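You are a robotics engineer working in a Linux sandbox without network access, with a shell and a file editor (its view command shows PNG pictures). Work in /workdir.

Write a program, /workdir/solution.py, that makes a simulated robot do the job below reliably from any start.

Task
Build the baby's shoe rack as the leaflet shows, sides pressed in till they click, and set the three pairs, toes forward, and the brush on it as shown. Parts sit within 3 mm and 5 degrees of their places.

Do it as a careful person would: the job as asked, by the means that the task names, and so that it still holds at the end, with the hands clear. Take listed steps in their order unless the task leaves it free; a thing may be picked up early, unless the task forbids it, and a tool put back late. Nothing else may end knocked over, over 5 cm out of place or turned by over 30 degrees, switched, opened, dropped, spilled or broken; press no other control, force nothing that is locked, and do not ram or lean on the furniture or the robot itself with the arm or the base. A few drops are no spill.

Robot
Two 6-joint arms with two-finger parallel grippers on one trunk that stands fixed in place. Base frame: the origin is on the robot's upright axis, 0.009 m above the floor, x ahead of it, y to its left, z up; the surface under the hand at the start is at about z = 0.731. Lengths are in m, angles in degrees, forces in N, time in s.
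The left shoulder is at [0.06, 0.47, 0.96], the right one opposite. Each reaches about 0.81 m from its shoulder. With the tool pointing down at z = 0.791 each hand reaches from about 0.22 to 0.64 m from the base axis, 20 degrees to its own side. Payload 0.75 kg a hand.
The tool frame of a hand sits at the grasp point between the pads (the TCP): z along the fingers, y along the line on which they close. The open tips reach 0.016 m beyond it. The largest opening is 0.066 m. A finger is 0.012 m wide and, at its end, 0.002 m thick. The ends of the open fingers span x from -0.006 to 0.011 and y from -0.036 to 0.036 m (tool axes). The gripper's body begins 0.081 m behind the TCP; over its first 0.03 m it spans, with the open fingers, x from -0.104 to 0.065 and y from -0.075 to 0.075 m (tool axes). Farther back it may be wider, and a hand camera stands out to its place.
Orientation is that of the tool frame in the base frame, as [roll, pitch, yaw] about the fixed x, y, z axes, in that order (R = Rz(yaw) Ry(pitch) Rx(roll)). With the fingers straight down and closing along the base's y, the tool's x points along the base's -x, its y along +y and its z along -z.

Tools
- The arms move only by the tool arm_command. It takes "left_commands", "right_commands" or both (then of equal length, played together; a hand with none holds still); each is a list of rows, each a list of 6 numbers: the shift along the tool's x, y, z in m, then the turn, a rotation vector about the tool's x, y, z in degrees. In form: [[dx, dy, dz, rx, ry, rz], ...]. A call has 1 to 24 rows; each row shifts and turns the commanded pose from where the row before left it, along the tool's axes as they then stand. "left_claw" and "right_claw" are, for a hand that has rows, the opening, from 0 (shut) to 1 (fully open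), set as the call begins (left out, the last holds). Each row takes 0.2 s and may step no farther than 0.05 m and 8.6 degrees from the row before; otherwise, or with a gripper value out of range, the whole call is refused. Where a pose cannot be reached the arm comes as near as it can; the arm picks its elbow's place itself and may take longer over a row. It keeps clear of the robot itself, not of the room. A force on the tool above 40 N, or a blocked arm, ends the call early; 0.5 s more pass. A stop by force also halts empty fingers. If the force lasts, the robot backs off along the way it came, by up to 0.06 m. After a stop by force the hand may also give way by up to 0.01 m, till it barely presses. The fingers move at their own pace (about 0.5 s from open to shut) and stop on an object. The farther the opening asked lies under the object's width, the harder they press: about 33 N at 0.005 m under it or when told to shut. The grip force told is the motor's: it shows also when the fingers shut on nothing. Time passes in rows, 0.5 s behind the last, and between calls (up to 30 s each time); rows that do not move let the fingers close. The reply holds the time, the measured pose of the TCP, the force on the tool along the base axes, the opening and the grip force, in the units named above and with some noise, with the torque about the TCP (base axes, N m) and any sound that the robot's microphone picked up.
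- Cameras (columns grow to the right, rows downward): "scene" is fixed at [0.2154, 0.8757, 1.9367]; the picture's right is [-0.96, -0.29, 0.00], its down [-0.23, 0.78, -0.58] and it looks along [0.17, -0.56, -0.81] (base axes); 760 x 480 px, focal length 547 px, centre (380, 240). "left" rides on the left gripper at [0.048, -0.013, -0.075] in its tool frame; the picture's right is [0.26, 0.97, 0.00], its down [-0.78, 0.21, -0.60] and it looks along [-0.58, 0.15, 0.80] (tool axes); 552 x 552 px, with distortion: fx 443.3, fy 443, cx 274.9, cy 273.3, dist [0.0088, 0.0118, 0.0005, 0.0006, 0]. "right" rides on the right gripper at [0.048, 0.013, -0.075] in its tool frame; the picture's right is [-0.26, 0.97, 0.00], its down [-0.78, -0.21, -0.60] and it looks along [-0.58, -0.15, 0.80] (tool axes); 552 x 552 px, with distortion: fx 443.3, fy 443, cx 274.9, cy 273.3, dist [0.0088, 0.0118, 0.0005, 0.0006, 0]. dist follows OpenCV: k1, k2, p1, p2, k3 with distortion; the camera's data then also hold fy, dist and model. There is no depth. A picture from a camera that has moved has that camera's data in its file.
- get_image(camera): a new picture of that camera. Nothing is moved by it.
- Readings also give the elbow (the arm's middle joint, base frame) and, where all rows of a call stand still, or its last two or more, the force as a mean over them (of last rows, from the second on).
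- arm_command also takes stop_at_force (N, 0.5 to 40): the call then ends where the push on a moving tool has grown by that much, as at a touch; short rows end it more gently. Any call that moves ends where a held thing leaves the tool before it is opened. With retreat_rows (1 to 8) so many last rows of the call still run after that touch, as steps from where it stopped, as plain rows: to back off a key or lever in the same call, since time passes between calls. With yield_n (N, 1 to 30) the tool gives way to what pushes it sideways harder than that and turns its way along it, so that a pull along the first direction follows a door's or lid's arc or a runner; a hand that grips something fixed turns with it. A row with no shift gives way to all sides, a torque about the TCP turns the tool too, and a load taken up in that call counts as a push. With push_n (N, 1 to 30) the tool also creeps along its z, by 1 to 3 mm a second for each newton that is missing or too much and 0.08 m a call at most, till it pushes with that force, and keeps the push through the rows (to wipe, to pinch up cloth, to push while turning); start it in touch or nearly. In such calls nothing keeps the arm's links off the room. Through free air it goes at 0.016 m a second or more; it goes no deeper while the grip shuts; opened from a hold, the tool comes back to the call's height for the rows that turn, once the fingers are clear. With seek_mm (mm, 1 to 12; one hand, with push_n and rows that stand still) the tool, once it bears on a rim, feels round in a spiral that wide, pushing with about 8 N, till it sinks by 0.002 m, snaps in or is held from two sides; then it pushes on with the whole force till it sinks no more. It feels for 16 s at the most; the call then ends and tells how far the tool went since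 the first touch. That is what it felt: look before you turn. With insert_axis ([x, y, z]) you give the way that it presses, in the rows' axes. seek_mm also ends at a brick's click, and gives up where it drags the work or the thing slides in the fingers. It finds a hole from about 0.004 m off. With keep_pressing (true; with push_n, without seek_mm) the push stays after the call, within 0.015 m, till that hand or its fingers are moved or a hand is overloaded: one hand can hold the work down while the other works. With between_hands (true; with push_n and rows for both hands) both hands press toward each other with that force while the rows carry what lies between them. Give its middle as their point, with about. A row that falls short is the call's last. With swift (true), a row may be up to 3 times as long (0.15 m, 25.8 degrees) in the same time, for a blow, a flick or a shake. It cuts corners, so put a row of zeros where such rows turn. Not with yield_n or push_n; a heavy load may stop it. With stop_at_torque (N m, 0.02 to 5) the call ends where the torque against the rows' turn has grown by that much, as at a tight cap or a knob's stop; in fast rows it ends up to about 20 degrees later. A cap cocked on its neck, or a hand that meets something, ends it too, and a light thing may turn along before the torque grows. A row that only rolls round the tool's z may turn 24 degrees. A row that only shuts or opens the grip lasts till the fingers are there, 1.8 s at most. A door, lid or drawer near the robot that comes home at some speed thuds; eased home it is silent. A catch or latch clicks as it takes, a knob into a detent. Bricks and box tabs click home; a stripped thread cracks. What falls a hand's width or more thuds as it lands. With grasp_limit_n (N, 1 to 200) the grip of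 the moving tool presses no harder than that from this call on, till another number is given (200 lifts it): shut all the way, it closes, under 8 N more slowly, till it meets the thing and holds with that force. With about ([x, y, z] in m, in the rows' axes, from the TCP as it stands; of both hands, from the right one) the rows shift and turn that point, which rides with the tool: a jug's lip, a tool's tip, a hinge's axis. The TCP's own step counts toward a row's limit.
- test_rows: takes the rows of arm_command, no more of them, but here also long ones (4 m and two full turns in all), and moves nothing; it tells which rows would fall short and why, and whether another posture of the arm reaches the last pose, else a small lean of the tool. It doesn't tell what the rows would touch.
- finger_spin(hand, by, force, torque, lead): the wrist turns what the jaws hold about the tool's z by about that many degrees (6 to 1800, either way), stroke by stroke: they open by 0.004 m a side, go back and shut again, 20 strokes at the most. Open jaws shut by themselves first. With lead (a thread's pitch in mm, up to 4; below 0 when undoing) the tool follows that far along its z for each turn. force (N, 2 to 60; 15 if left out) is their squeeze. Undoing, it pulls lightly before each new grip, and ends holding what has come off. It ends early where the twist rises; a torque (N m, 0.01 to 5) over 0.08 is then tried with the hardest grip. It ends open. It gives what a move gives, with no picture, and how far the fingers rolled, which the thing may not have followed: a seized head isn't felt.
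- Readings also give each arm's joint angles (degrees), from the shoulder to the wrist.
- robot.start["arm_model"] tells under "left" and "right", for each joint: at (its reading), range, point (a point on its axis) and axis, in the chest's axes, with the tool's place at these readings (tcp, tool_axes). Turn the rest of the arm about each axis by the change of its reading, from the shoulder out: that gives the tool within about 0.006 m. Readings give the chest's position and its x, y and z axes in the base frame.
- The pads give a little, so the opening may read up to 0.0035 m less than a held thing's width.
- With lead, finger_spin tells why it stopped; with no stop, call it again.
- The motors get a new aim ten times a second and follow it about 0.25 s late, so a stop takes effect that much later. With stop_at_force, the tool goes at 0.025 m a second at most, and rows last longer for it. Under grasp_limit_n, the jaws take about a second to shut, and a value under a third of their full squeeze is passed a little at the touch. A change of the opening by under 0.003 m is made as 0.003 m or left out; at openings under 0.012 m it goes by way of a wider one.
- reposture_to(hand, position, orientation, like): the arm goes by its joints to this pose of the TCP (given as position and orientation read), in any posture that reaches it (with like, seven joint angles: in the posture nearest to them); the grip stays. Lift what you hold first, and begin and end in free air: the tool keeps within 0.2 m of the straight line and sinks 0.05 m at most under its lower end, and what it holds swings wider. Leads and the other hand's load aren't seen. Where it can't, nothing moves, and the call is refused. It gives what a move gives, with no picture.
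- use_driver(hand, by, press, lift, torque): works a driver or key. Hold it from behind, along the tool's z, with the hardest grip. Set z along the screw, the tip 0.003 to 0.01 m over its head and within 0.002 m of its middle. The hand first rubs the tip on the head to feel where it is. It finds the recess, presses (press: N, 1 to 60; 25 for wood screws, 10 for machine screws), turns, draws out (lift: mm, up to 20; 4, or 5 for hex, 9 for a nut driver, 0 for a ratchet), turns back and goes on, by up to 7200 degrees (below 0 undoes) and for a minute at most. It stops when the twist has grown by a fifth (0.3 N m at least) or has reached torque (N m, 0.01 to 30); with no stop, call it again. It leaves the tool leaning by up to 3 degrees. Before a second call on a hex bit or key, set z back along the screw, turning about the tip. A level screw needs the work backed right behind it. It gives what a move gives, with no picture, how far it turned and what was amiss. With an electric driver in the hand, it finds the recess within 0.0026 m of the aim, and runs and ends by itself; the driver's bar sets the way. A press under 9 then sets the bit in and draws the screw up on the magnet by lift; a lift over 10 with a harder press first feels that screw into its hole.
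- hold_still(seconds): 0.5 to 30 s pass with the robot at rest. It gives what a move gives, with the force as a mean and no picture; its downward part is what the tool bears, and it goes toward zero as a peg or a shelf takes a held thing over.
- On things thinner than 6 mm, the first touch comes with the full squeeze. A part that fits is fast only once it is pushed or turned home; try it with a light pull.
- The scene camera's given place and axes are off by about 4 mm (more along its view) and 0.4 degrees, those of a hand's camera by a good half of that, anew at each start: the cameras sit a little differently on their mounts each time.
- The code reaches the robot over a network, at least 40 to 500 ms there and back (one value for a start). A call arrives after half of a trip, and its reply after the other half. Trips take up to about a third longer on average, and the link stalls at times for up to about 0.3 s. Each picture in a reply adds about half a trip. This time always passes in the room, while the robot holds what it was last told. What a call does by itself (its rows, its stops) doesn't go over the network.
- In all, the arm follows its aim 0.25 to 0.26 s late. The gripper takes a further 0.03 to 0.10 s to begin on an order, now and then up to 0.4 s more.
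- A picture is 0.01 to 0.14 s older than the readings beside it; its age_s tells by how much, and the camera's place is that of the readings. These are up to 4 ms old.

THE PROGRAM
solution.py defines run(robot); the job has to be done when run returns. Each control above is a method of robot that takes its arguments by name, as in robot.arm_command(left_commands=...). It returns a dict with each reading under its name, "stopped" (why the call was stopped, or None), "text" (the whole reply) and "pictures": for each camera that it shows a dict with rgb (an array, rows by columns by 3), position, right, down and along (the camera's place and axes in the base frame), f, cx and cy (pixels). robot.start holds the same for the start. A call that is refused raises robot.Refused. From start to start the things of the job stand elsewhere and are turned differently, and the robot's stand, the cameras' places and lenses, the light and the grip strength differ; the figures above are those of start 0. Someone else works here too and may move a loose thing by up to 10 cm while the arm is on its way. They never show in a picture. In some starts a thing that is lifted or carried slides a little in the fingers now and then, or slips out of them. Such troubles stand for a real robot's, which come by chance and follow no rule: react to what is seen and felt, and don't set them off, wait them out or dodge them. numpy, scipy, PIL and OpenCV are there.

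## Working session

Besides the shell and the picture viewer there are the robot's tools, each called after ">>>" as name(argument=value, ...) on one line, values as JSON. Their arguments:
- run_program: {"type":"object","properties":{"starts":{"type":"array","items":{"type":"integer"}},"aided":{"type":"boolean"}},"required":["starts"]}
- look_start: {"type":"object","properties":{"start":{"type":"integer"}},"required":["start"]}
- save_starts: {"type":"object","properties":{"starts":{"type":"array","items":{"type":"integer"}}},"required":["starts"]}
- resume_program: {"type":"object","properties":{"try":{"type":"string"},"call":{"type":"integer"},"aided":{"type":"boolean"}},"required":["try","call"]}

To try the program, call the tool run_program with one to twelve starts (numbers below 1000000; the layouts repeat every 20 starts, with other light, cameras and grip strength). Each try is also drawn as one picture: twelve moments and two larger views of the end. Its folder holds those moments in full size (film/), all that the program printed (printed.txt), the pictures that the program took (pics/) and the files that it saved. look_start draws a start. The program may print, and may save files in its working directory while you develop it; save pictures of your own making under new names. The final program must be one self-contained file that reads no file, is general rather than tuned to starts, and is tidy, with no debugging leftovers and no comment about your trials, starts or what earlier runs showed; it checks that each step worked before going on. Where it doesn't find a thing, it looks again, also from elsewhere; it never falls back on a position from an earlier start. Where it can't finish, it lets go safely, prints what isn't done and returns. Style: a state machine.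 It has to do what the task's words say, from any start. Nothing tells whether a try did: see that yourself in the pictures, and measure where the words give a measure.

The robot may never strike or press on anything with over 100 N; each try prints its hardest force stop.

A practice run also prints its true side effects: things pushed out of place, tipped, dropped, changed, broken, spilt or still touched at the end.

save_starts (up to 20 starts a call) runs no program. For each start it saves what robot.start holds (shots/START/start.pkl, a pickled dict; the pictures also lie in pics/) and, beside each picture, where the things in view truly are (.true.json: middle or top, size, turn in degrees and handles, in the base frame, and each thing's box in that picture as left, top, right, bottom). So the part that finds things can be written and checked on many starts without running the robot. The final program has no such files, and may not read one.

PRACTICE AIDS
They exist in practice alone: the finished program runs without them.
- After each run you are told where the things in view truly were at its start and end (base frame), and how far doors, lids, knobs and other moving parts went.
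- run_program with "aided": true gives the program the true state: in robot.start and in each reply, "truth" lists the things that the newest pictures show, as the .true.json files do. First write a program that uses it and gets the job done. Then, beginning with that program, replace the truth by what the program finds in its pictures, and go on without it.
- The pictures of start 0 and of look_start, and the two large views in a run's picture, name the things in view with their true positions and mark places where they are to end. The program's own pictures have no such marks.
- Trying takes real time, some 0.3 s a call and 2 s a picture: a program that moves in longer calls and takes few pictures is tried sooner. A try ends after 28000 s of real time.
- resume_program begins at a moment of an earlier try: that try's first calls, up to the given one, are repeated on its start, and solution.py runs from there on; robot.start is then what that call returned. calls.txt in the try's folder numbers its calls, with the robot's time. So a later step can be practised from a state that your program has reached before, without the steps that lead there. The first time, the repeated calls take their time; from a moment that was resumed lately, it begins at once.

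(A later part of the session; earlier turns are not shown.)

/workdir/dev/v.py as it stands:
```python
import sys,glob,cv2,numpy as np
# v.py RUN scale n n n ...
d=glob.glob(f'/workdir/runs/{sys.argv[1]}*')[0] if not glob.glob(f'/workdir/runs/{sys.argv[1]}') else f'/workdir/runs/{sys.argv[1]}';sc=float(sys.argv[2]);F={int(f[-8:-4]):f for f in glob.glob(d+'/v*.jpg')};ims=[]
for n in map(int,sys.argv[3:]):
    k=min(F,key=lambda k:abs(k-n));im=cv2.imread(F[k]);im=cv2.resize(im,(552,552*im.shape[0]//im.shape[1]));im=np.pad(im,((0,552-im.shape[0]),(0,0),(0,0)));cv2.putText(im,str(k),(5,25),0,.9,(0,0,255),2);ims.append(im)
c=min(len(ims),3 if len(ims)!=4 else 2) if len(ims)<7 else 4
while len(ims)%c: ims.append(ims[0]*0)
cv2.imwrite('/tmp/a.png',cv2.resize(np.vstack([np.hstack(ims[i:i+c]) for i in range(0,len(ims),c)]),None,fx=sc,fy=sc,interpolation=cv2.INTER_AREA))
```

```bash
cd /workdir && cat src/60_room.py
```

```text
# -------------------------------------------------------------------- room

LYING, SLID = spread(1, 1, 0.01, 0.001, 0.001, 1), spread(5, 1, 5, 3, 6, 2)
PUSHED = LYING * [12, 12, 1, 1, 1, 3]
# The robot's platform, arm bases and mast, and the bounds that the arms keep to, in the base frame.
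FIXTURES = np.array([[-500, -640, 770, 171, 640, 832], [-80, 375, 832, 145, 565, 905],
                     [-80, -565, 832, 145, -375, 905], [-80, -40, 832, 40, 40, 2000],
                     [-900, -999, 0, 999, -665, 2000], [-900, 790, 0, 999, 999, 2000],
                     [890, -999, 0, 999, 999, 2000]], float)
TABLE_TOP = np.array([[-2000.0, -2000.0, -300.0, 2000.0, 2000.0, 0.0]])
MAP_CELL = 3.0
MAP = np.stack(np.meshgrid(np.arange(130, 880, MAP_CELL), np.arange(-690, 720, MAP_CELL)), -1)


def scatter(shape, cov):
    """The largest standard deviation of any of a shape's corners along any axis."""
    motion = np.vstack([adjoint(shift(*-corner))[:3] for corner in corners(shape.bounds)])
    return np.sqrt(((motion @ cov) * motion).sum(1).max())


def skin(shape):
    """Points along the edges of a shape's solids."""
    return np.vstack([np.linspace(a, b, int(norm(a - b) / 14) + 2) for box in shape.solids
                      for a, b in itertools.combinations(corners(box), 2) if (a != b).sum() == 1])


class Obstacles:
    """Boxes in the world, given as (boxes, pose) pairs, and distances to them."""

    def __init__(self, bodies):
        frames = np.array([inverse(pose @ shift(*(box[:3] + box[3:]) / 2)) for boxes, pose in bodies for box in boxes])
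        self.axes, self.origin = frames[:, :3, :3], frames[:, :3, 3:]
        self.half = np.array([(box[3:] - box[:3]) / 2 for boxes, _ in bodies for box in boxes])[:, :, None]

    def distance(self, points):
        excess = np.abs(self.axes @ points.T + self.origin) - self.half
        return (np.sqrt(np.square(np.maximum(excess, 0)).sum(1)) + np.minimum(excess.max(1), 0)).min(0)


class Part(Frame):
    """A thing on the table; `known` tells whether its pose can be trusted."""

    def __init__(self, belief, shape):
        super().__init__(belief, None, np.eye(4), np.zeros(6))
        self.shape, self.known, self.slot = shape, False, None
        self.misses, self.redos, self.home, self.failed_grasps = 0, 0, None, []

    def settle(self, parent, local, sigma):
        self.put(parent, local, sigma)
        self.known, self.misses = True, 0
        if self.home is None:
            self.home = self.pose[:3, 3]

    def flatten(self, level):
        """Takes the part to stand upright on a level."""
        pose = shift(*self.pose[:2, 3], level) @ turn(2, heading(self.pose))
        self.settle(self.parent, self.local @ inverse(self.pose) @ pose, spread(3, 3, 0.2, 0.2, 0.2, 3))

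    def scatter(self, other=None):
        jacobian = self.relative(other)[1]
        return scatter(self.shape, jacobian @ self.belief.cov @ jacobian.T)


class Room:
    """The robot and all that is known about the things round it."""

    def __init__(self, robot):
        self.robot, self.belief = robot, Belief()
        self.base = Frame(self.belief, None, shift(z=-740), spread(0, 0, 10, 0, 0, 0))
        self.arms = [Arm(self, hand) for hand in HANDS]
        frame = Frame(self.belief, self.base, picture_pose(robot.start["pictures"]["scene"]),
                      spread(4, 4, 8, 0.4, 0.4, 0.4))
        self.scene = Record(name="scene", frame=frame, palette=Palette(), arm=None, shots=0)
        shapes = [PLINTH, HOLDER, LEAFLET, SIDE, SIDE, *[SLAT] * 6, RAIL, RAIL, *SHOES.values(), BRUSH]
        self.parts = [Part(self.belief, shape) for shape in shapes]
        self.plinth, self.holder, self.leaflet = self.parts[:3]
        self.pieces = self.parts[3:]
        self.rack, self.clicked, self.front = PLINTH, False, None
        self.random = np.random.default_rng(0)

    def call(self, control, **arguments):
        try:
            reply = getattr(self.robot, control)(**arguments)
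        except self.robot.Refused as refusal:
            raise Trouble(f"{control} was refused: {refusal}") from refusal
        self.clicked |= any(sound in str(reply.get("heard")) for sound in ("snap", "click"))
        for arm in self.arms:
            arm.read(reply)
        return reply

    def other(self, arm):
        return self.arms[arm is self.arms[0]]

    def holder_of(self, part):
        return next((arm for arm in self.arms if arm.held is part), None)

    def missing(self):
        return [part for part in self.parts if not part.known and part is not self.leaflet]

    def solids(self, without=()):
        return [(FIXTURES, self.base.pose)] + [(part.shape.solids, part.pose) for part in self.parts
                                               if part.known and part not in without]

    def obstacles(self, without=(), more=()):
        """All that is in the arms' way; things not found yet may stand anywhere on the table."""
        unknown = 105 if not self.holder.known else 35 if self.missing() else 0
        return Obstacles([(TABLE_TOP, shift(z=unknown)), *self.solids(without), *more])

    def bodies(self, view, without=()):
        to_camera = inverse(view.pose)
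        return [(part.shape, to_camera @ part.pose) for part in self.parts if part.known and part not in without]

    def built(self):
        return [self.plinth] + [part for part in self.pieces if part.slot and part.shape in GUIDED]

    def fill(self, slot, part):
        """Notes that a part is in its slot, and brings the shape of the whole rack up to date."""
        part.slot = slot
        if part.shape in GUIDED:
            boxes = [(apply(member.relative(self.plinth)[0], (box[:3] + box[3:]) / 2), (box[3:] - box[:3]) / 2, paint)
                     for member in self.built() for box, paint in zip(member.shape.boxes, member.shape.paints)]
            self.rack = BoxShape("rack", *[(*np.column_stack([middle - half, middle + half]).ravel(), paint, SHARP)
                                           for middle, half, paint in boxes])

    def hide_robot(self, view):
        """Blanks what the arms may cover in a view."""
        to_camera = inverse(view.pose)
        for arm in self.arms:
            own = arm is view.camera.arm
            for finger in finger_points(FINGER_HULL, arm.gap):
                view.cover(view.clear, apply(to_camera @ arm.tool.pose, finger), 4 if own else 2)
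            if not own:
                centres, radii = arm.spheres(arm.tool.q)
                for centre, radius in zip(apply(to_camera, centres), radii):
                    if centre[2] > radius:
                        view.cover(view.clear, centre + radius * BALL, 1)
        view.cover(view.clear, apply(to_camera @ self.base.pose, PLATFORM_SKIN), 1)

    def shoot(self, camera):
        """Takes a picture; a hand's camera is checked against its fingers."""
        picture = self.robot.get_image(camera=camera.name)["pictures"][camera.name]
        arm = camera.arm
        if arm:
            arm.note_pose(picture_pose(picture) @ inverse(arm.mount))
            self.belief.fade(arm.tool.slack, JOINT_SLACK, 0.5)
        view = View(picture, camera)
        camera.shots, camera.view = camera.shots + 1, view
        if arm and camera.shots <= 8 and arm.gap > 30:
            pose, jacobian = arm.fingers.relative(camera.frame)
            fit = fit_shape(view, FingerShape(arm.gap), pose, jacobian @ self.belief.cov @ jacobian.T, [])
            if fit and fit.share > 0.6:
                self.belief.fuse(jacobian, fit.information, fit.pull)
        view.pose = camera.frame.pose
        self.hide_robot(view)
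        return view

    def match(self, view, part, widen=None):
        """Fits a part to a view and takes the result in if it is convincing.

        With `widen`, the part is allowed to have moved by that much.
        """
        arm, shape = self.holder_of(part), part.shape
        pose, jacobian = (arm.glimpse if arm and view.camera is arm.camera else part).relative(view.camera.frame)
        if not view.shows(apply(pose, corners(shape.bounds))):
            return None
        if arm and shape.name == "shoe":
            shape = ShoeShape(shape.paint, shape.curve, np.clip(arm.gap / arm.grasp.width, 0.8, 1))
        cov = jacobian @ self.belief.cov @ jacobian.T + (0 if widen is None else covariance(widen, part.local))
        fit = fit_shape(view, shape, pose, cov, self.bodies(view, [part]))
        if fit:
            needed = np.interp(scatter(shape, cov), [1.5, 4, 12, 30], [6, 14, 26, 45])
            fit.good = fit.share > 0.62 and fit.count * fit.share > needed and fit.surprise < 5
            fit.absent = fit.share < 0.5 and fit.count > 18
            if fit.good:
                if widen is not None:
                    part.blur(widen)
                self.belief.fuse(jacobian, fit.information, fit.pull)
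                view.pose = view.camera.frame.pose
                view.learn_colours(fit)
        return fit

    def track_rack(self, view):
        """Notices if the rack has been pushed, by fitting it as a whole."""
        pose, jacobian = self.plinth.relative(view.camera.frame)
        cov, others = jacobian @ self.belief.cov @ jacobian.T, self.bodies(view, self.built())
        still = fit_shape(view, self.rack, pose, cov, others)
        if still and still.count > 30 and still.share < 0.9:
            moved = fit_shape(view, self.rack, pose, cov + covariance(PUSHED, self.plinth.local), others)
            note("  rack", still.count, still.share, moved and moved.share, moved and fmt(moved.twist))
            if moved and moved.share > max(0.72, still.share + 0.07):
                self.plinth.blur(PUSHED)
                self.belief.fuse(jacobian, moved.information / 9, moved.pull / 9)

    def observe(self, camera):
        """Takes a picture and brings all that it shows up to date."""
        view = self.shoot(camera)
        if self.plinth.known:
            self.track_rack(view)
        for part in sorted(self.parts, key=lambda p: (p is not self.plinth, p.known and p.scatter(camera.frame))):
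            if part.known and part is not self.leaflet:
                loose = part.parent is None and part is not self.plinth
                fit = self.match(view, part, LYING * [0.3, 0.3, 1, 1, 1, 0.2] if loose else None)
                if fit and not fit.good and fit.count > 18 and not part.slot and part is not self.plinth:
                    fit = self.match(view, part, SLID if self.holder_of(part) else LYING * [5, 5, 1, 1, 1, 2])
                if fit:
                    part.misses = 0 if fit.good else part.misses + fit.absent
                view.fits[part] = fit
        return view

    def sight(self, view, plane):
        """How well a view shows points that no known thing covers; 1 is from 300 mm straight above."""
        mask = view.clear.copy()
        for shape, pose in self.bodies(view):
            for box in shape.solids:
                if apply(view.pose @ pose, corners(box))[:, 2].max() > plane[0, 0, 2] - 8:
                    view.cover(mask, apply(pose, corners(box)), 0)
        points = apply(inverse(view.pose), plane)
        seen = sample(mask, view.pixels(points), cv2.INTER_NEAREST) * (points[..., 2] > 50)
        return seen * (300 * (view.pose[2, 3] - plane[..., 2]) / np.square(points).sum(2)) ** 2

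    def paint_map(self, views, paints, height):
        """For each cell of a level plane: how much it looks like the paints, and whether it was seen."""
        total, weights = np.zeros(MAP.shape[:2], np.float32), np.zeros(MAP.shape[:2], np.float32)
        plane = np.dstack([MAP, np.full(MAP.shape[:2], height)])
        for view in views:
            points = apply(inverse(view.pose), plane)
            weight = self.sight(view, plane)
            total += weight * sample(view.chance(paints), view.pixels(points))
            weights += weight
        return total / np.maximum(weights, 1e-9), np.float32(weights > 0)

    def candidates(self, views, shape, rest, count):
        """Poses at which a shape, resting in the pose `rest` but anywhere, fits the colours best."""
        box = apply(rest, corners(shape.bounds))
        half, middle = np.ptp(box, axis=0)[:2] / 2, box.mean(0)
        shoe = shape.name == "shoe"
        height = 25 if shape is FULL_HOLDER else box[:, 2].max() - (9 if shoe else 3)
        paint, seen = self.paint_map(views, list(set(shape.paints) - {DARK}), height)
        span = MAP_CELL * np.arange(-int(norm(half) / MAP_CELL) - 7, int(norm(half) / MAP_CELL) + 8)
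        offsets = np.stack(np.meshgrid(span, span), -1)
        yaws = np.arange(0, 180, 4 if half.max() > 80 else 10) * DEG
        scores = []
        for yaw in yaws:
            excess = np.abs(offsets @ turn(2, yaw)[:2, :2]) - half
            inside = excess.max(2) < (-3 if shoe else 0)
            kernel = 2.0 * inside / inside.sum()
            for axis in (0, 1):
                rim = (excess[..., axis] > 5) & (excess[..., axis] < 16) & (excess[..., 1 - axis] < 0)
                kernel -= 0.7 * rim / rim.sum()
            scores.append(cv2.filter2D(paint - 0.25 * seen, -1, np.float32(kernel), borderType=cv2.BORDER_CONSTANT))
        best, which = np.max(scores, 0), np.argmax(scores, 0)
        poses = []
        while len(poses) < count and best.max() > 0.55:
            cell = np.unravel_index(best.argmax(), best.shape)
            spot = shift(*MAP[cell]) @ turn(2, yaws[which[cell]])
            best[(np.abs((MAP - MAP[cell]) @ spot[:2, :2]) < half * 0.7 + 6).all(2)] = 0
            poses.append([spot @ turn(2, flip) @ shift(*-middle[:2]) @ rest for flip in (0, np.pi)])
        return poses

    def appraise(self, views, shape, pose, sigma):
        """Fits a supposed part to the views that show it best, and rates the outcome."""
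        cov, rating = covariance(sigma, pose), np.zeros(3)
        middle = apply(pose, corners(shape.bounds).mean(0))
        views = [view for view in views if view.shows(apply(inverse(view.pose) @ pose, corners(shape.bounds)))]

        def worth(view):
            pixels = view.pixels(apply(inverse(view.pose) @ pose, skin(shape)))
            return sample(view.clear, pixels, cv2.INTER_NEAREST).mean() ** 2 / norm(view.pose[:3, 3] - middle)

        for view in sorted(views, key=worth, reverse=True)[:3]:
            fit = fit_shape(view, shape, inverse(view.pose) @ pose, cov, self.bodies(view))
            if fit:
                rating += fit.count * np.array([1, fit.share, fit.quality])
                if fit.share < 0.4 and fit.count > 25:
                    break
                pose = pose @ from_twist(fit.twist)
                cov = np.linalg.solve(np.eye(6) + cov @ fit.information, cov) + covariance(0.4 * LYING, pose)
        count = max(rating[0], 1e-6)
        return Record(shape=shape, pose=pose, share=rating[1] / count, quality=rating[2] / count,
                      good=rating[1] > max(0.66 * count, 25), scatter=scatter(shape, cov))

    def discover(self, views, parts, rests=(np.eye(4),), sigma=LYING * [5, 5, 1, 1, 1, 3]):
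        """Looks in the views for unknown parts that are all of one kind."""
        shape = parts[0].shape
        variants = [SHOES[shape.paint, curve] for curve in (1, -1)] if shape.name == "shoe" else [shape]
        turns = 2 if shape.name in ("shoe", "plinth", "side", "full holder") else 1
        finds = [max((self.appraise(views, variant, pose, sigma) for variant in variants for pose in pair[:turns]),
                     key=lambda find: find.quality)
                 for rest in rests for pair in self.candidates(views, shape, rest, 2 * len(parts) + 2)]
        parts = list(parts)
        for find in sorted(finds, key=lambda find: -find.quality):
            core = apply(find.pose, (skin(shape) + corners(shape.bounds).mean(0)) / 2)
            if parts and find.good and Obstacles(self.solids()).distance(core).min() > 0:
                part = parts.pop()
                part.shape = find.shape
                part.settle(None, find.pose, LYING * [1 + find.scatter, 1 + find.scatter, 1, 1, 1, 1.5])

    def discover_leaflet(self, view):
        """Finds the leaflet's stand, which faces the robot from the back of the table."""
        finds = [self.appraise([view], LEAFLET, shift(x, y) @ turn(2, -90 * DEG) @ turn(0, -30 * DEG),
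                               spread(30, 30, 3, 0.5, 0.5, 5))
                 for x in range(620, 820, 60) for y in range(-200, 300, 70)]
        find = max(finds, key=lambda find: find.quality * find.good)
        if find.good:
            self.leaflet.settle(None, find.pose, LYING)


PLATFORM_SKIN = skin(Record(solids=FIXTURES[:1]))
BALL = unit(np.array([point for point in itertools.product((-1, 0, 1), repeat=3) if any(point)], float)) * 1.05
```

```bash
cd /workdir/dev && cat mk.sh run_dev.py && head -30 m1.py && (timeout 400 python3 m1.py 6 2>&1 | tail -8)
```

```text
#!/bin/bash
# mk.sh MOVES [RESUME] [runner]
cd /workdir; (cat src/*.py dev/harness.py; echo "MOVES=${1:-99}; RESUME='$2'"; cat dev/${3:-run_dev}.py) > solution.py; python3 -c "import solution"; date
def run(robot):
    rec = REC[0] = Recorder(robot)
    try:
        if RESUME:
            job, state = load_job('/workdir/runs/' + RESUME, rec), "choose"
            rec.base = int(RESUME[-8:-4]); upgrade(job)
        else: job, state = Job(rec), "start"
        n = 0
        while state:
            if state == "choose":
                save_job(job, f'job{rec.base + len(rec.log):04d}.pkl'); n += 1
                if n > MOVES: break
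            last = state
            try: state = getattr(job, state)()
            except Trouble as t:
                note('TROUBLE', state, t); job.troubles += 1
                state = "recover" if job.troubles < 8 and state != 'finish' else None
            if last == 'choose' and state in ('pick', 'carry'):
                m = job.move; g = m.take.grasp
                note('==', state, f't={rec.t:.0f} cpu={time.process_time():.0f}', m.part.shape.name, job.room.parts.index(m.part), m.take.arm.hand, gdesc(g), 'cost', m.cost, 'from', m.part.pose[:3, 3].round(), 'SLOT' if m.slot else 'to', (m.goal if m.slot else m.leave.pose)[:3, 3].round())
            elif state in ('survey', 'seat', 'review', 'finish'): note('==', state, f't={rec.t:.0f}')
        print('placed', sum(bool(p.slot) for p in job.room.pieces), 'moves', job.moves, 'troubles', job.troubles)
        save_job(job, 'end.pkl'); rec.get_image(camera='scene')
    except Exception: print(traceback.format_exc()[-200:]); note(traceback.format_exc()[-900:])
    finally:
        pickle.dump(rec.log, open('log.pkl', 'wb'))
# kinematic mock: whole job without physics or vision
from p1 import *
import lib
G=lib.__dict__
class Mock:
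    class Refused(Exception): pass
    def __init__(s,R):
        s.R=R;s.start=R.robot.start;s.cmd={a.hand:links(a.tool.q)[6] for a in R.arms};s.q={a.hand:a.tool.q for a in R.arms};s.gap={h:66 for h in HANDS};s.t=0;s.n=0;s.rng=np.random.default_rng(0);s.worst=[]
    def reply(s):
        r=dict(stopped=None,text='',t=s.t);s.n+=1
        for h in HANDS:
            P=shift(*SHOULDER[h])@links(s.q[h]+SAG*gravity_torque(links(s.q[h])))[6]
            r.update({h+'_position':P[:3,3]/1e3,h+'_orientation':Rotation.from_matrix(P[:3,:3]).as_euler('xyz',degrees=True),h+'_finger_gap':s.gap[h]/1e3,h+'_contact_force':[0,0,0]})
        if any(f.name=='press' for f in traceback.extract_stack(limit=8)): r['heard']='snap'
        return r
    def go(s,h):
        qa=solve_joints(s.cmd[h]@from_twist(s.rng.normal(0,1,6)*spread(.2,.2,.2,.08,.08,.08)))
        if qa is None: print('  UNREACHABLE');return
        s.q[h]=np.clip(s.q[h],qa-FRICTION,qa+FRICTION);a=s.R.arms[h=='right'];q=s.q[h]+SAG*gravity_torque(links(s.q[h]))
        c=clearance(a,q,s.gap[h],s.O)
        if min(c)<-1.5: s.worst.append((round(float(min(c)),1),'FB'[int(np.argmin(c))],[f.name for f in traceback.extract_stack()][2:-5]))
    def reposture_to(s,hand,position,orientation,like):
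        M=shift(*np.array(position)*1e3-SHOULDER[hand]);M[:3,:3]=Rotation.from_euler('xyz',orientation,degrees=True).as_matrix();s.cmd[hand]=M;s.O=s.R.obstacles();s.go(hand);return s.reply()
    def arm_command(s,**k):
        h='left' if 'left_commands' in k else 'right';a=s.R.arms[h=='right'];s.O=s.R.obstacles([a.held])
        if h+'_claw' in k: s.gap[h]=max(66*k[h+'_claw'],a.grasp.width-1 if a.held else 0)
        for row in np.array(k[h+'_commands']):
            assert norm(row[:3])<.05 and norm(row[3:])<8.6
            s.cmd[h]=s.cmd[h]@from_twist(row*spread(1e3,1e3,1e3,1,1,1));s.t+=.2
            if norm(row)>1e-6: s.go(h)
6 placed 17 moves 20 t 1196 calls 694 cpu 48
```

```bash
cd /workdir/dev && ls ../runs/021_start6/*.pkl && ./mk.sh 4 021_start6/job0657.pkl
```

```text
../runs/021_start6/end.pkl
../runs/021_start6/job0486.pkl
../runs/021_start6/job0526.pkl
../runs/021_start6/job0594.pkl
../runs/021_start6/job0620.pkl
../runs/021_start6/job0657.pkl
../runs/021_start6/log.pkl
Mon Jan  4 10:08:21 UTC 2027
```

>>> resume_program(try="021_start6", call=657, aided=true)

```text
start 6: the program ran to its end; ended at 1600 s after 148 calls; force stops 0; side effects: none; picture: runs/022_start6/film.png
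truly, at the start (base frame, m): rack plinth middle [0.44, 0.016, 0.752], turned -81.0 degrees; rack slat middle [0.228, 0.302, 0.752], turned -85.0 degrees; rack slat middle [0.289, 0.282, 0.752], turned -86.0 degrees; rack slat middle [0.37, 0.336, 0.752], turned -82.0 degrees; heel rail middle [0.332, 0.286, 0.76], turned -83.0 degrees; rack slat middle [0.627, 0.303, 0.752], turned 88.0 degrees; rack slat middle [0.423, 0.309, 0.752], turned -91.0 degrees; rack slat middle [0.537, 0.352, 0.752], turned -88.0 degrees; heel rail middle [0.487, 0.358, 0.76], turned -83.0 degrees; pram shoe middle [0.629, -0.275, 0.758], turned 100.0 degrees; pram shoe middle [0.675, -0.382, 0.758], turned 106.0 degrees; pram shoe middle [0.35, -0.277, 0.758], turned 93.0 degrees; pram shoe middle [0.357, -0.355, 0.758], turned -96.0 degrees; pram shoe middle [0.524, -0.47, 0.758], turned 93.0 degrees; pram shoe middle [0.478, -0.297, 0.758], turned -22.0 degrees; small shoe brush middle [0.663, -0.162, 0.757], turned -51.0 degrees
truly, at the end (base frame, m): rack plinth middle [0.431, 0.04, 0.752], turned -86.0 degrees; rack slat middle [0.385, 0.038, 0.781], turned 94.0 degrees; rack slat middle [0.483, 0.044, 0.836], turned 94.0 degrees; rack slat middle [0.321, 0.033, 0.781], turned 94.0 degrees; heel rail middle [0.417, 0.04, 0.789], turned -86.0 degrees; rack slat middle [0.451, 0.042, 0.836], turned 94.0 degrees; rack slat middle [0.515, 0.047, 0.836], turned -86.0 degrees; rack slat middle [0.353, 0.035, 0.781], turned 94.0 degrees; heel rail middle [0.547, 0.049, 0.844], turned -86.0 degrees; pram shoe middle [0.349, 0.107, 0.803], turned 94.0 degrees; pram shoe middle [0.352, 0.063, 0.803], turned 93.0 degrees; pram shoe middle [0.36, 0.011, 0.803], turned 94.0 degrees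; pram shoe middle [0.357, -0.355, 0.758], turned -96.0 degrees; pram shoe middle [0.524, -0.47, 0.758], turned 93.0 degrees; pram shoe middle [0.478, -0.297, 0.758], turned -22.0 degrees; small shoe brush middle [0.663, -0.162, 0.757], turned -51.0 degrees
placed 12 moves 15 troubles 0
```

```bash
cd /workdir && cut -c1-200 runs/022_start6/notes.txt | head -80
```

```text
[657] == pick t=0 cpu=2 shoe 16 right lean10 roll0 at[ 0. 12. 11.] cost 3.76 from [ 633. -265. -0.] to [354. 33. 45.]
[659]  view r pl0:0.79/14/1.1 sh18:0.97/86/2.0 sh16:0.88/89/1.3 ho1:1.00/7/0.6 br19:0.90/57/2.2 sh15:0.95/40/3.6 sh17:0.92/24/1.3
[662]  view r sh18:0.91/88/1.5 br19:0.82/19/1.2 sh16:0.91/86/1.9 ho1:0.97/16/0.9
[667]  home 3 1.25 q2 51
[668]  view r sh16:0.83/84/1.7 sh18:0.87/39/1.8
[669] take hover miss [ 1.11 -0.54 0.42] at grasp [-0.17 0.64 -0.71 -0.17 -0.22 0.12] [-0.46 0.05 0.79]
[670] closed 25.90 of 28.50
[671]  view r sh16:0.90/60/1.1
[671] in hand [-0.05 0.11 -0.71 0.22 0.3 0.27] 1.42 gap 25.90
[673]  view r br19:0.79/16/0.9 sh18:0.92/71/1.9 sh16:0.87/60/0.3
[673] in hand [-0.03 -0.03 -0.89 0.47 0.25 0.24] 1.59 gap 25.90
[676]  rack 56.75 0.86 0.85 [ 0.16 -0.09 -0.24 0. -0.04 0.02]
[676]  view r sl8:1.00/7/1.2 sl6:0.97/9/0.6 sl7:1.00/12/1.7 si3:1.00/12/0.6 sh16:0.84/62/0.8
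[676] in hand [-0.08 -0.52 -1.3 0.21 0.34 0.21] 1.62 gap 25.90
[678]  home 1 0.62 q2 59
[679]  view r sl7!:1.00/5/1.2 sl8:1.00/7/1.7 sh16:0.85/61/0.3
[680]  view l 
[680] in hand [-0.08 -0.5 -1.4 0.28 0.34 0.19] 1.56 gap 25.90
[680] over 0.96
[682] lowered -0.15 [-0.57 0.3 -0.19 0.16 -0.04 0.01] [0.45 0.42 0.44]
[686]  view l 
[687]  rack 60.50 0.89 0.86 [ 0.35 -0.14 -0.37 -0.01 -0.05 -0.01]
[687]  view r pl0:1.00/13/1.4 sl6:0.93/14/0.5 sl7:1.00/9/0.8 sl8!:1.00/6/0.6 sh16:0.90/83/1.1
[687] LEFT shoe [-0.78 0.76 0.01 0.03 0.02 0.33] 0.71
[687] == pick t=1379 cpu=3 shoe 16 left lean-0 roll0 at[ 0. 12. 11.] cost 0.00 from [355. 34. 45.] SLOT [-74. -76. 45.]
[691]  view l pl0:0.91/23/0.8 sl5:1.00/22/0.9 sl10:0.94/17/0.7 sl7:1.00/6/1.6 sl8:1.00/12/0.8 sl6:1.00/10/1.5 sl9:0.96/26/0.9 ra11:1.00/12/0.7 si3:0.97/50/0.9 ra12:0.85/27/0.9 sh16:0.86/63/1.7
[694]  home 1 1.24 q2 65
[695]  rack 91.50 0.74 0.73 [ 8.75 0.07 -0.83 -0.07 0.01 0.06]
[695]  view l pl0:0.93/15/0.4 sl7:0.98/11/2.9 sl8:1.00/6/2.5 sl5:1.00/12/1.2 ra12:0.87/14/0.9 sh16:0.82/65/1.5
[696] take hover miss [ 0.7 0.93 -0.61] at grasp [-1.23 0.58 0.55 -0.14 -0.05 -0.42] [0. 0.27 0.97]
[697] closed 26.30 of 28.50
[698]  rack 68.25 0.78 0.77 [ 0.76 0.17 -0.15 0.02 0.02 -0.08]
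[698]  view l pl0:1.00/13/1.6 sl7:1.00/12/2.6 sl6:1.00/7/1.9 sl8:1.00/8/3.2 ra12:0.97/9/1.0 sh16:0.83/54/0.7
[698] in hand [ 0.31 -1.18 0.53 0.06 -0.31 -0.46] 1.44 gap 26.30
[700]  rack 147.00 0.88 0.88 [ 0.04 -0.02 -0.46 -0.07 -0.01 -0.08]
[700]  view l pl0:0.89/18/0.2 sl5:1.00/6/1.3 sl7:1.00/11/2.4 sl6:1.00/8/0.3 sl10:0.81/10/0.9 sl9:1.00/19/0.9 si3:0.95/27/1.0 sh16:0.79/61/1.1
[700] in hand [ 0.26 -0.64 -0.01 0.51 -0.43 -0.69] 1.59 gap 26.30
[702]  view l sl7:1.00/10/1.3 sl8:1.00/12/2.8 sl5!:1.00/6/1.6 sl10:0.92/13/0.3 sl9:1.00/16/1.2 si3:1.00/34/0.6 ra11:1.00/8/0.5 sh16:0.85/58/0.5
[702] in hand [ 0.26 -0.42 -0.32 0.67 -0.55 -0.75] 1.64 gap 26.30
[704]  view l sl7:1.00/12/1.6 sl8:0.97/8/2.1 sl5:0.89/9/0.9 si3:1.00/38/1.2 sl10:0.83/12/0.8 sl9!:1.00/6/0.3 sh16:0.83/54/0.3
[706]  view r pl0:0.95/38/1.1 sl5:1.00/22/1.5 sl9:1.00/8/1.0 sl10:1.00/19/1.2 sl7!:1.00/6/0.5 sl6:1.00/11/0.9 sl8!:1.00/6/0.8 si3:0.96/33/1.3 ra12:1.00/18/0.8 sh16:0.83/66/2.7
[706] inspected [-0.54 -1.42 0.58 -0.11 0.09 -0.28] 1.07
[709]  home 2 0.39 q2 86
[710]  view l sl7:0.99/18/2.3 sl6:1.00/9/0.7 sl8:1.00/7/2.5 si3:0.95/26/1.3 sl5:0.89/9/0.5 sh16:0.84/57/0.5
[711]  view r pl0:0.94/36/0.9 sl5:1.00/22/1.1 sl9:1.00/8/1.0 sl10:1.00/19/1.2 sl6:1.00/8/0.9 si3:0.96/31/1.3 ra12:1.00/18/0.7 sh16:0.90/63/1.1
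[711] in hand [-0.72 -1.65 0.59 -0.23 0.39 -0.05] 0.91 gap 26.30
[711] over 0.68
[715] lowered -1.22 [-0.43 -0.11 -1.25 0.13 -0.11 0.09] [ 0.17 -0.44 1.4 ]
[719]  rack 213.25 0.90 0.93 [ 0.29 -0.5 -0.68 -0.09 -0. -0.03]
[719]  view l sl7:0.91/14/1.9 sl8:1.00/18/3.0 sl5:1.00/17/1.1 sl10:0.93/14/1.0 si3:0.96/60/1.1 sl9:1.00/18/0.9 ra11:1.00/14/1.2 ra12:0.78/12/0.6 sh16:0.85/60/0.9
[720]  view r pl0:0.93/28/1.0 sl5:1.00/22/1.1 sl9:1.00/8/1.0 sl10:1.00/19/1.1 sl6:1.00/10/1.5 si3:0.96/28/1.1 ra12:1.00/19/0.5 sh16:0.91/75/1.3
[720] PLACED shoe [-0.69 -0.65 -0.08 -0.04 0.02 0.1 ] 0.69
[720] == pick t=1441 cpu=5 shoe 15 right lean-20 roll0 at[ 0. 12. 11.] cost 0.77 from [ 681. -378. -0.] SLOT [-26. -76. 45.]
[722]  view r sh15:0.81/85/1.6
[724]  view r sh15:0.92/51/1.5
[727]  home 1 0.84 q2 57
[728]  view r sh15:0.84/50/1.8
[729] take hover miss [-0.07 -0.31 1.96] at grasp [ 2.7 0.95 0.97 -0.34 0.38 0. ] [-0.86 -0.09 0.92]
[730] closed 28.50 of 28.50
[731]  view r sh15:0.63/54/2.3
[731] in hand [ 1.01 2.87 1.72 0.54 -0.15 0.11] 1.43 gap 28.50
[733]  view r sh15:0.78/59/2.6
[733] in hand [ 1.2 13.59 -4.18 4.56 1.39 0.37] 1.98 gap 28.50
[736]  view r sl7!:1.00/6/0.9 sl8:1.00/12/0.7 sl9:1.00/15/1.3 ra11:1.00/18/0.4 ra12!:0.65/6/2.1 si3:0.91/11/0.9 sh16:0.83/29/0.8 sh15:0.72/61/0.2
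[736] in hand [ 1.21 13.55 -4.16 4.65 1.37 0.28] 1.89 gap 28.50
[738]  view r pl0:1.00/14/0.1 sl8:1.00/6/1.5 sl5:1.00/6/0.7 sl9:1.00/16/0.4 ra11:1.00/18/0.5 sh16:0.89/26/1.7 sh15:0.75/61/0.4
[740]  rack 253.00 0.85 0.83 [-0. -0.05 -0.3 -0.02 0.02 -0.07]
[740]  view l pl0:0.91/36/0.2 si3:0.98/53/0.6 sh16:0.85/85/1.8 sl5:0.93/15/2.1 si4!:0.73/8/0.6 sl7:1.00/14/1.0 sl8:0.99/23/1.5 sl6:0.90/18/0.6 ra12:0.99/42/3.1 sh14:0.85/51/2.1 ho1:0.93/32/1.2 sh13:0.
[742]  rack 377.25 0.84 0.83 [ 0.44 -0.36 -0.23 0.02 -0. -0.09]
[742]  view l pl0:0.95/41/2.3 si3:0.96/68/1.9 sl5:0.96/23/0.8 sl10:0.80/10/1.0 sl9:0.78/15/0.4 sl7:0.86/25/1.1 sl8:0.88/21/0.8 sl6:0.80/20/0.9 si4:0.91/37/1.3 ra11:0.94/20/1.1 sh16:0.89/91/1.4 ra12:0.
[742] inspected [ 2.41 0.69 -3.84 -1.21 5.7 -2.77] 3.81
[747]  home 4 0.46 q2 35
[748]  rack 76.75 0.85 0.82 [ 0.06 0.13 -0.37 0.01 -0.01 0.26]
[748]  view r pl0:0.69/13/0.2 sl8:0.89/12/1.3 sl5!:1.00/6/0.2 sl9:1.00/14/0.3 ra11:1.00/17/0.4 sh16:0.80/20/2.0 sh15:0.71/51/3.8
[749]  rack 349.25 0.85 0.84 [ 0.28 -0.18 -0.18 0.02 -0.01 -0.06]
[749]  view l pl0:0.95/42/1.8 si3:0.96/68/1.9 sl5:0.98/23/0.6 sl10:0.80/10/0.8 sl9:0.75/15/0.5 sh16:0.89/91/1.7 sl7:0.91/19/1.0 sl8:0.91/22/0.7 sl6:1.00/9/0.2 ra11:0.94/20/1.1 si4:0.92/30/1.4 ra12:0.8
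[749] in hand [ 1.55 2.58 -1.6 2.55 5.06 -0.59] 1.50 gap 28.50
[749] over 4.16
[754]  home 4 1.11 q2 30
[755]  view r pl0:1.00/13/0.8 sl7:1.00/6/1.6 sl8:1.00/9/1.6 sl5!:0.96/6/0.4 sl10!:1.00/5/0.9 sl9:1.00/15/0.8 ra11:1.00/18/0.4 sh16:0.83/17/2.4 sh15:0.75/53/3.5
```

```bash
cd /workdir && cut -c1-160 runs/022_start6/notes.txt | tail -n +81 | grep -v "  view\|  rack"; cd dev; python3 v.py 022_start6 0.6 728 731 733 742 749 755; cat tr.py | head -30
```

```text
[756] in hand [ 1.44 3.37 -1.18 3.81 5.2 -0.22] 1.38 gap 28.50
[756] over 0.79
[760] lowered 1.24 [ 0.51 0.11 1.24 0.01 0.03 -0.07] [0.05 0.68 0.04]
[765] PLACED shoe [-0.61 -0.42 -0.04 0.02 0.01 -0.12] 0.58
[765] == pick t=1525 cpu=8 shoe 14 right lean-0 roll0 at[ 0. 12. 11.] cost 0.12 from [ 353. -270. -0.] SLOT [ 26. -77. 45.]
[774]  home 2 1.27 q2 120
[776] take hover miss [ 0.17 -1.13 1.39] at grasp [-0.08 -0.48 -0.35 0.14 -0.06 -0.24] [0.63 0.62 0.82]
[777] closed 26.30 of 28.50
[778] in hand [-0.1 -0.04 -0.45 0.03 -0.1 0.01] 1.42 gap 26.30
[780] in hand [-0.06 0.14 -0.5 0.42 -0.14 -0.07] 1.57 gap 26.30
[782] in hand [-0.08 0.19 -0.47 0.46 -0.09 -0.08] 1.61 gap 26.30
[786] inspected [ 0.04 0.86 -0.04 -0.3 -0.3 -0.43] 1.16
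[792]  home 5 0.89 q2 52
[794] in hand [ 0.05 0.83 0.08 -0.5 -0.4 -0.49] 1.00 gap 26.30
[794] over 0.96
[799] lowered 0.40 [-0.78 0.19 0.37 0.15 -0. 0.11] [-0.19 -0.18 1.49]
[804] LEFT shoe [-3.76 3.21 -0.02 0.01 0.03 0.62] 0.62
import pickle,sys,glob,numpy as np
# tr.py RUN name [a-b]: changes of the true poses
d=glob.glob(f'/workdir/runs/{sys.argv[1]}')[0];L=pickle.load(open(d+'/log.pkl','rb'));base=0 if L[0][0]=='reposture_to' else int(sorted(glob.glob(d+'/job[0-9]*.pkl'))[0][-8:-4])
a,b=map(int,sys.argv[3].split('-')) if len(sys.argv)>3 else (0,1e9);seen=[];tol=float(sys.argv[4]) if len(sys.argv)>4 else 1.5
for i,(n,k,r) in enumerate(L,base+1):
    T=r.get('truth') or []
    for t in (T['things'] if isinstance(T,dict) else T) if n=='get_image' else []:
        if any(s in t['name'] for s in sys.argv[2].split(',')):
            v=np.r_[np.array(t['centre'])*1e3,t.get('yaw',0),t.get('tilt',0)]
            if not any(nm==t['name'] and np.abs(v-u).max()<tol for nm,u in seen):
                seen.append((t['name'],v))
                if a<=i<=b: print(f'[{i}]',t['name'].split()[-1],*v.round().astype(int),end='; ')
print()
```

View /tmp/a.png

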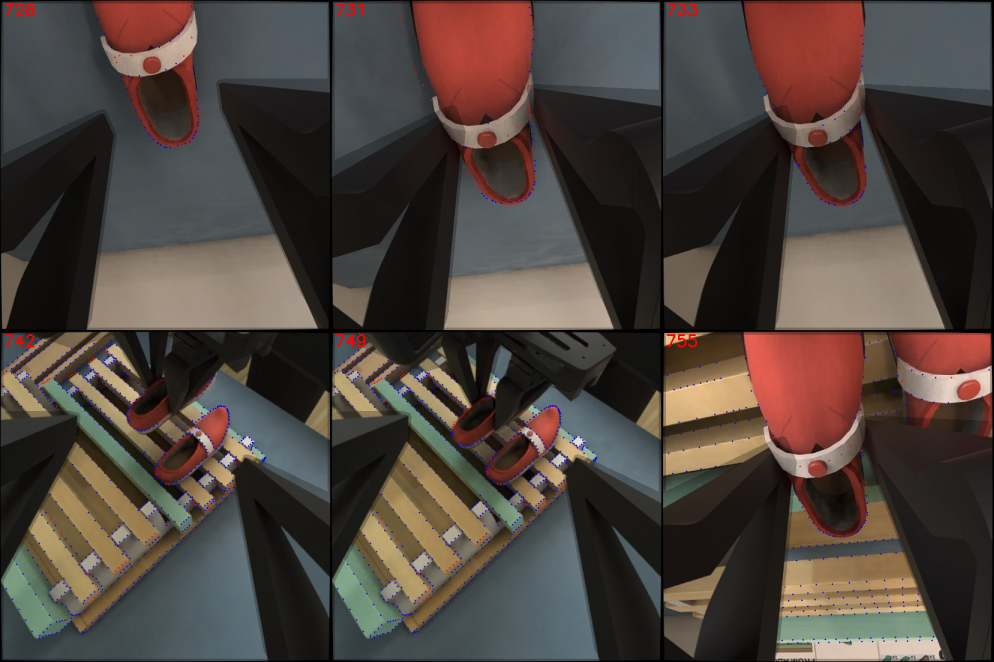

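```bash
cd /workdir/dev; python3 tr.py '022*' shoe 720-810 0.9; sed -n '/^\[786\]/,$p' ../runs/022_start6/notes.txt | cut -c1-330 | grep -v rack; python3 v.py 022_start6 0.9 793 794 803 804
```

```text
[731] shoe 675 -383 758 105 0; [733] shoe 676 -383 814 105 1; [736] shoe 339 64 862 93 4; [738] shoe 340 66 839 93 3; [748] shoe 354 68 826 96 6; [755] shoe 353 66 823 94 5; [764] shoe 352 63 803 93 0; [780] shoe 350 -276 819 92 0; [782] shoe 357 9 865 94 1; [784] shoe 357 10 835 94 1; [793] shoe 358 7 822 94 1; [803] shoe 360 11 803 94 0; 
[786]  view l pl0:0.89/36/1.2 si3:1.00/21/0.3 sh16:0.96/36/1.4 sl5:0.97/29/1.4 sl10:0.98/31/1.8 sl9:0.87/8/1.1 sl7:1.00/12/1.5 sl6:0.93/18/0.8 si4:0.89/20/0.2 ra12:1.00/21/1.3 sh15:0.85/67/1.0 ho1:1.00/18/0.8 sh13!:0.00/14/0.1 sh18:0.80/49/1.5 sh17:0.85/78/1.8 sh14:0.77/66/1.6
[786] inspected [ 0.04 0.86 -0.04 -0.3 -0.3 -0.43] 1.16
[792]  home 5 0.89 q2 52
[793]  view r sl7:1.00/8/0.6 sl8:1.00/8/2.0 sh15:0.94/16/3.1 sh14:0.85/61/0.3
[794]  view l pl0:0.87/30/1.0 si3:1.00/21/0.3 sh16:0.96/37/1.6 sl5:0.97/29/1.3 sl10:0.99/31/1.7 sl9:1.00/8/1.1 sl7:0.98/10/0.8 sl6:0.91/14/0.7 si4:0.90/20/0.3 ra12:1.00/21/1.1 sh15:0.90/67/1.1 sh18:0.82/49/0.7 ho1:1.00/21/0.9 sh17:0.72/78/1.1 sh14:0.86/63/0.6
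[794] in hand [ 0.05 0.83 0.08 -0.5 -0.4 -0.49] 1.00 gap 26.30
[794] over 0.96
[799] lowered 0.40 [-0.78 0.19 0.37 0.15 -0. 0.11] [-0.19 -0.18 1.49]
[803]  view l pl0:0.92/26/0.8 si3:1.00/21/0.2 sh16:0.93/37/1.6 sl5:0.98/29/1.1 sl10:0.99/31/1.5 sl9!:0.81/6/0.7 sl7:0.98/14/0.9 sl8!:0.88/6/0.8 sl6:0.90/20/0.9 si4:0.96/46/0.7 sh15:0.93/67/1.0 ra12:1.00/21/0.9 sh13:0.73/26/1.3 sh18:0.88/48/0.6 sh17:0.86/78/1.9 ho1:1.00/44/0.4 sh14:0.82/60/0.6
[804]  view r sl7:1.00/11/0.8 sh16:0.93/14/1.4 si4:0.90/10/1.1 sh15:0.86/49/2.4 sh14:0.86/74/1.9
[804] LEFT shoe [-3.76 3.21 -0.02 0.01 0.03 0.62] 0.62
```

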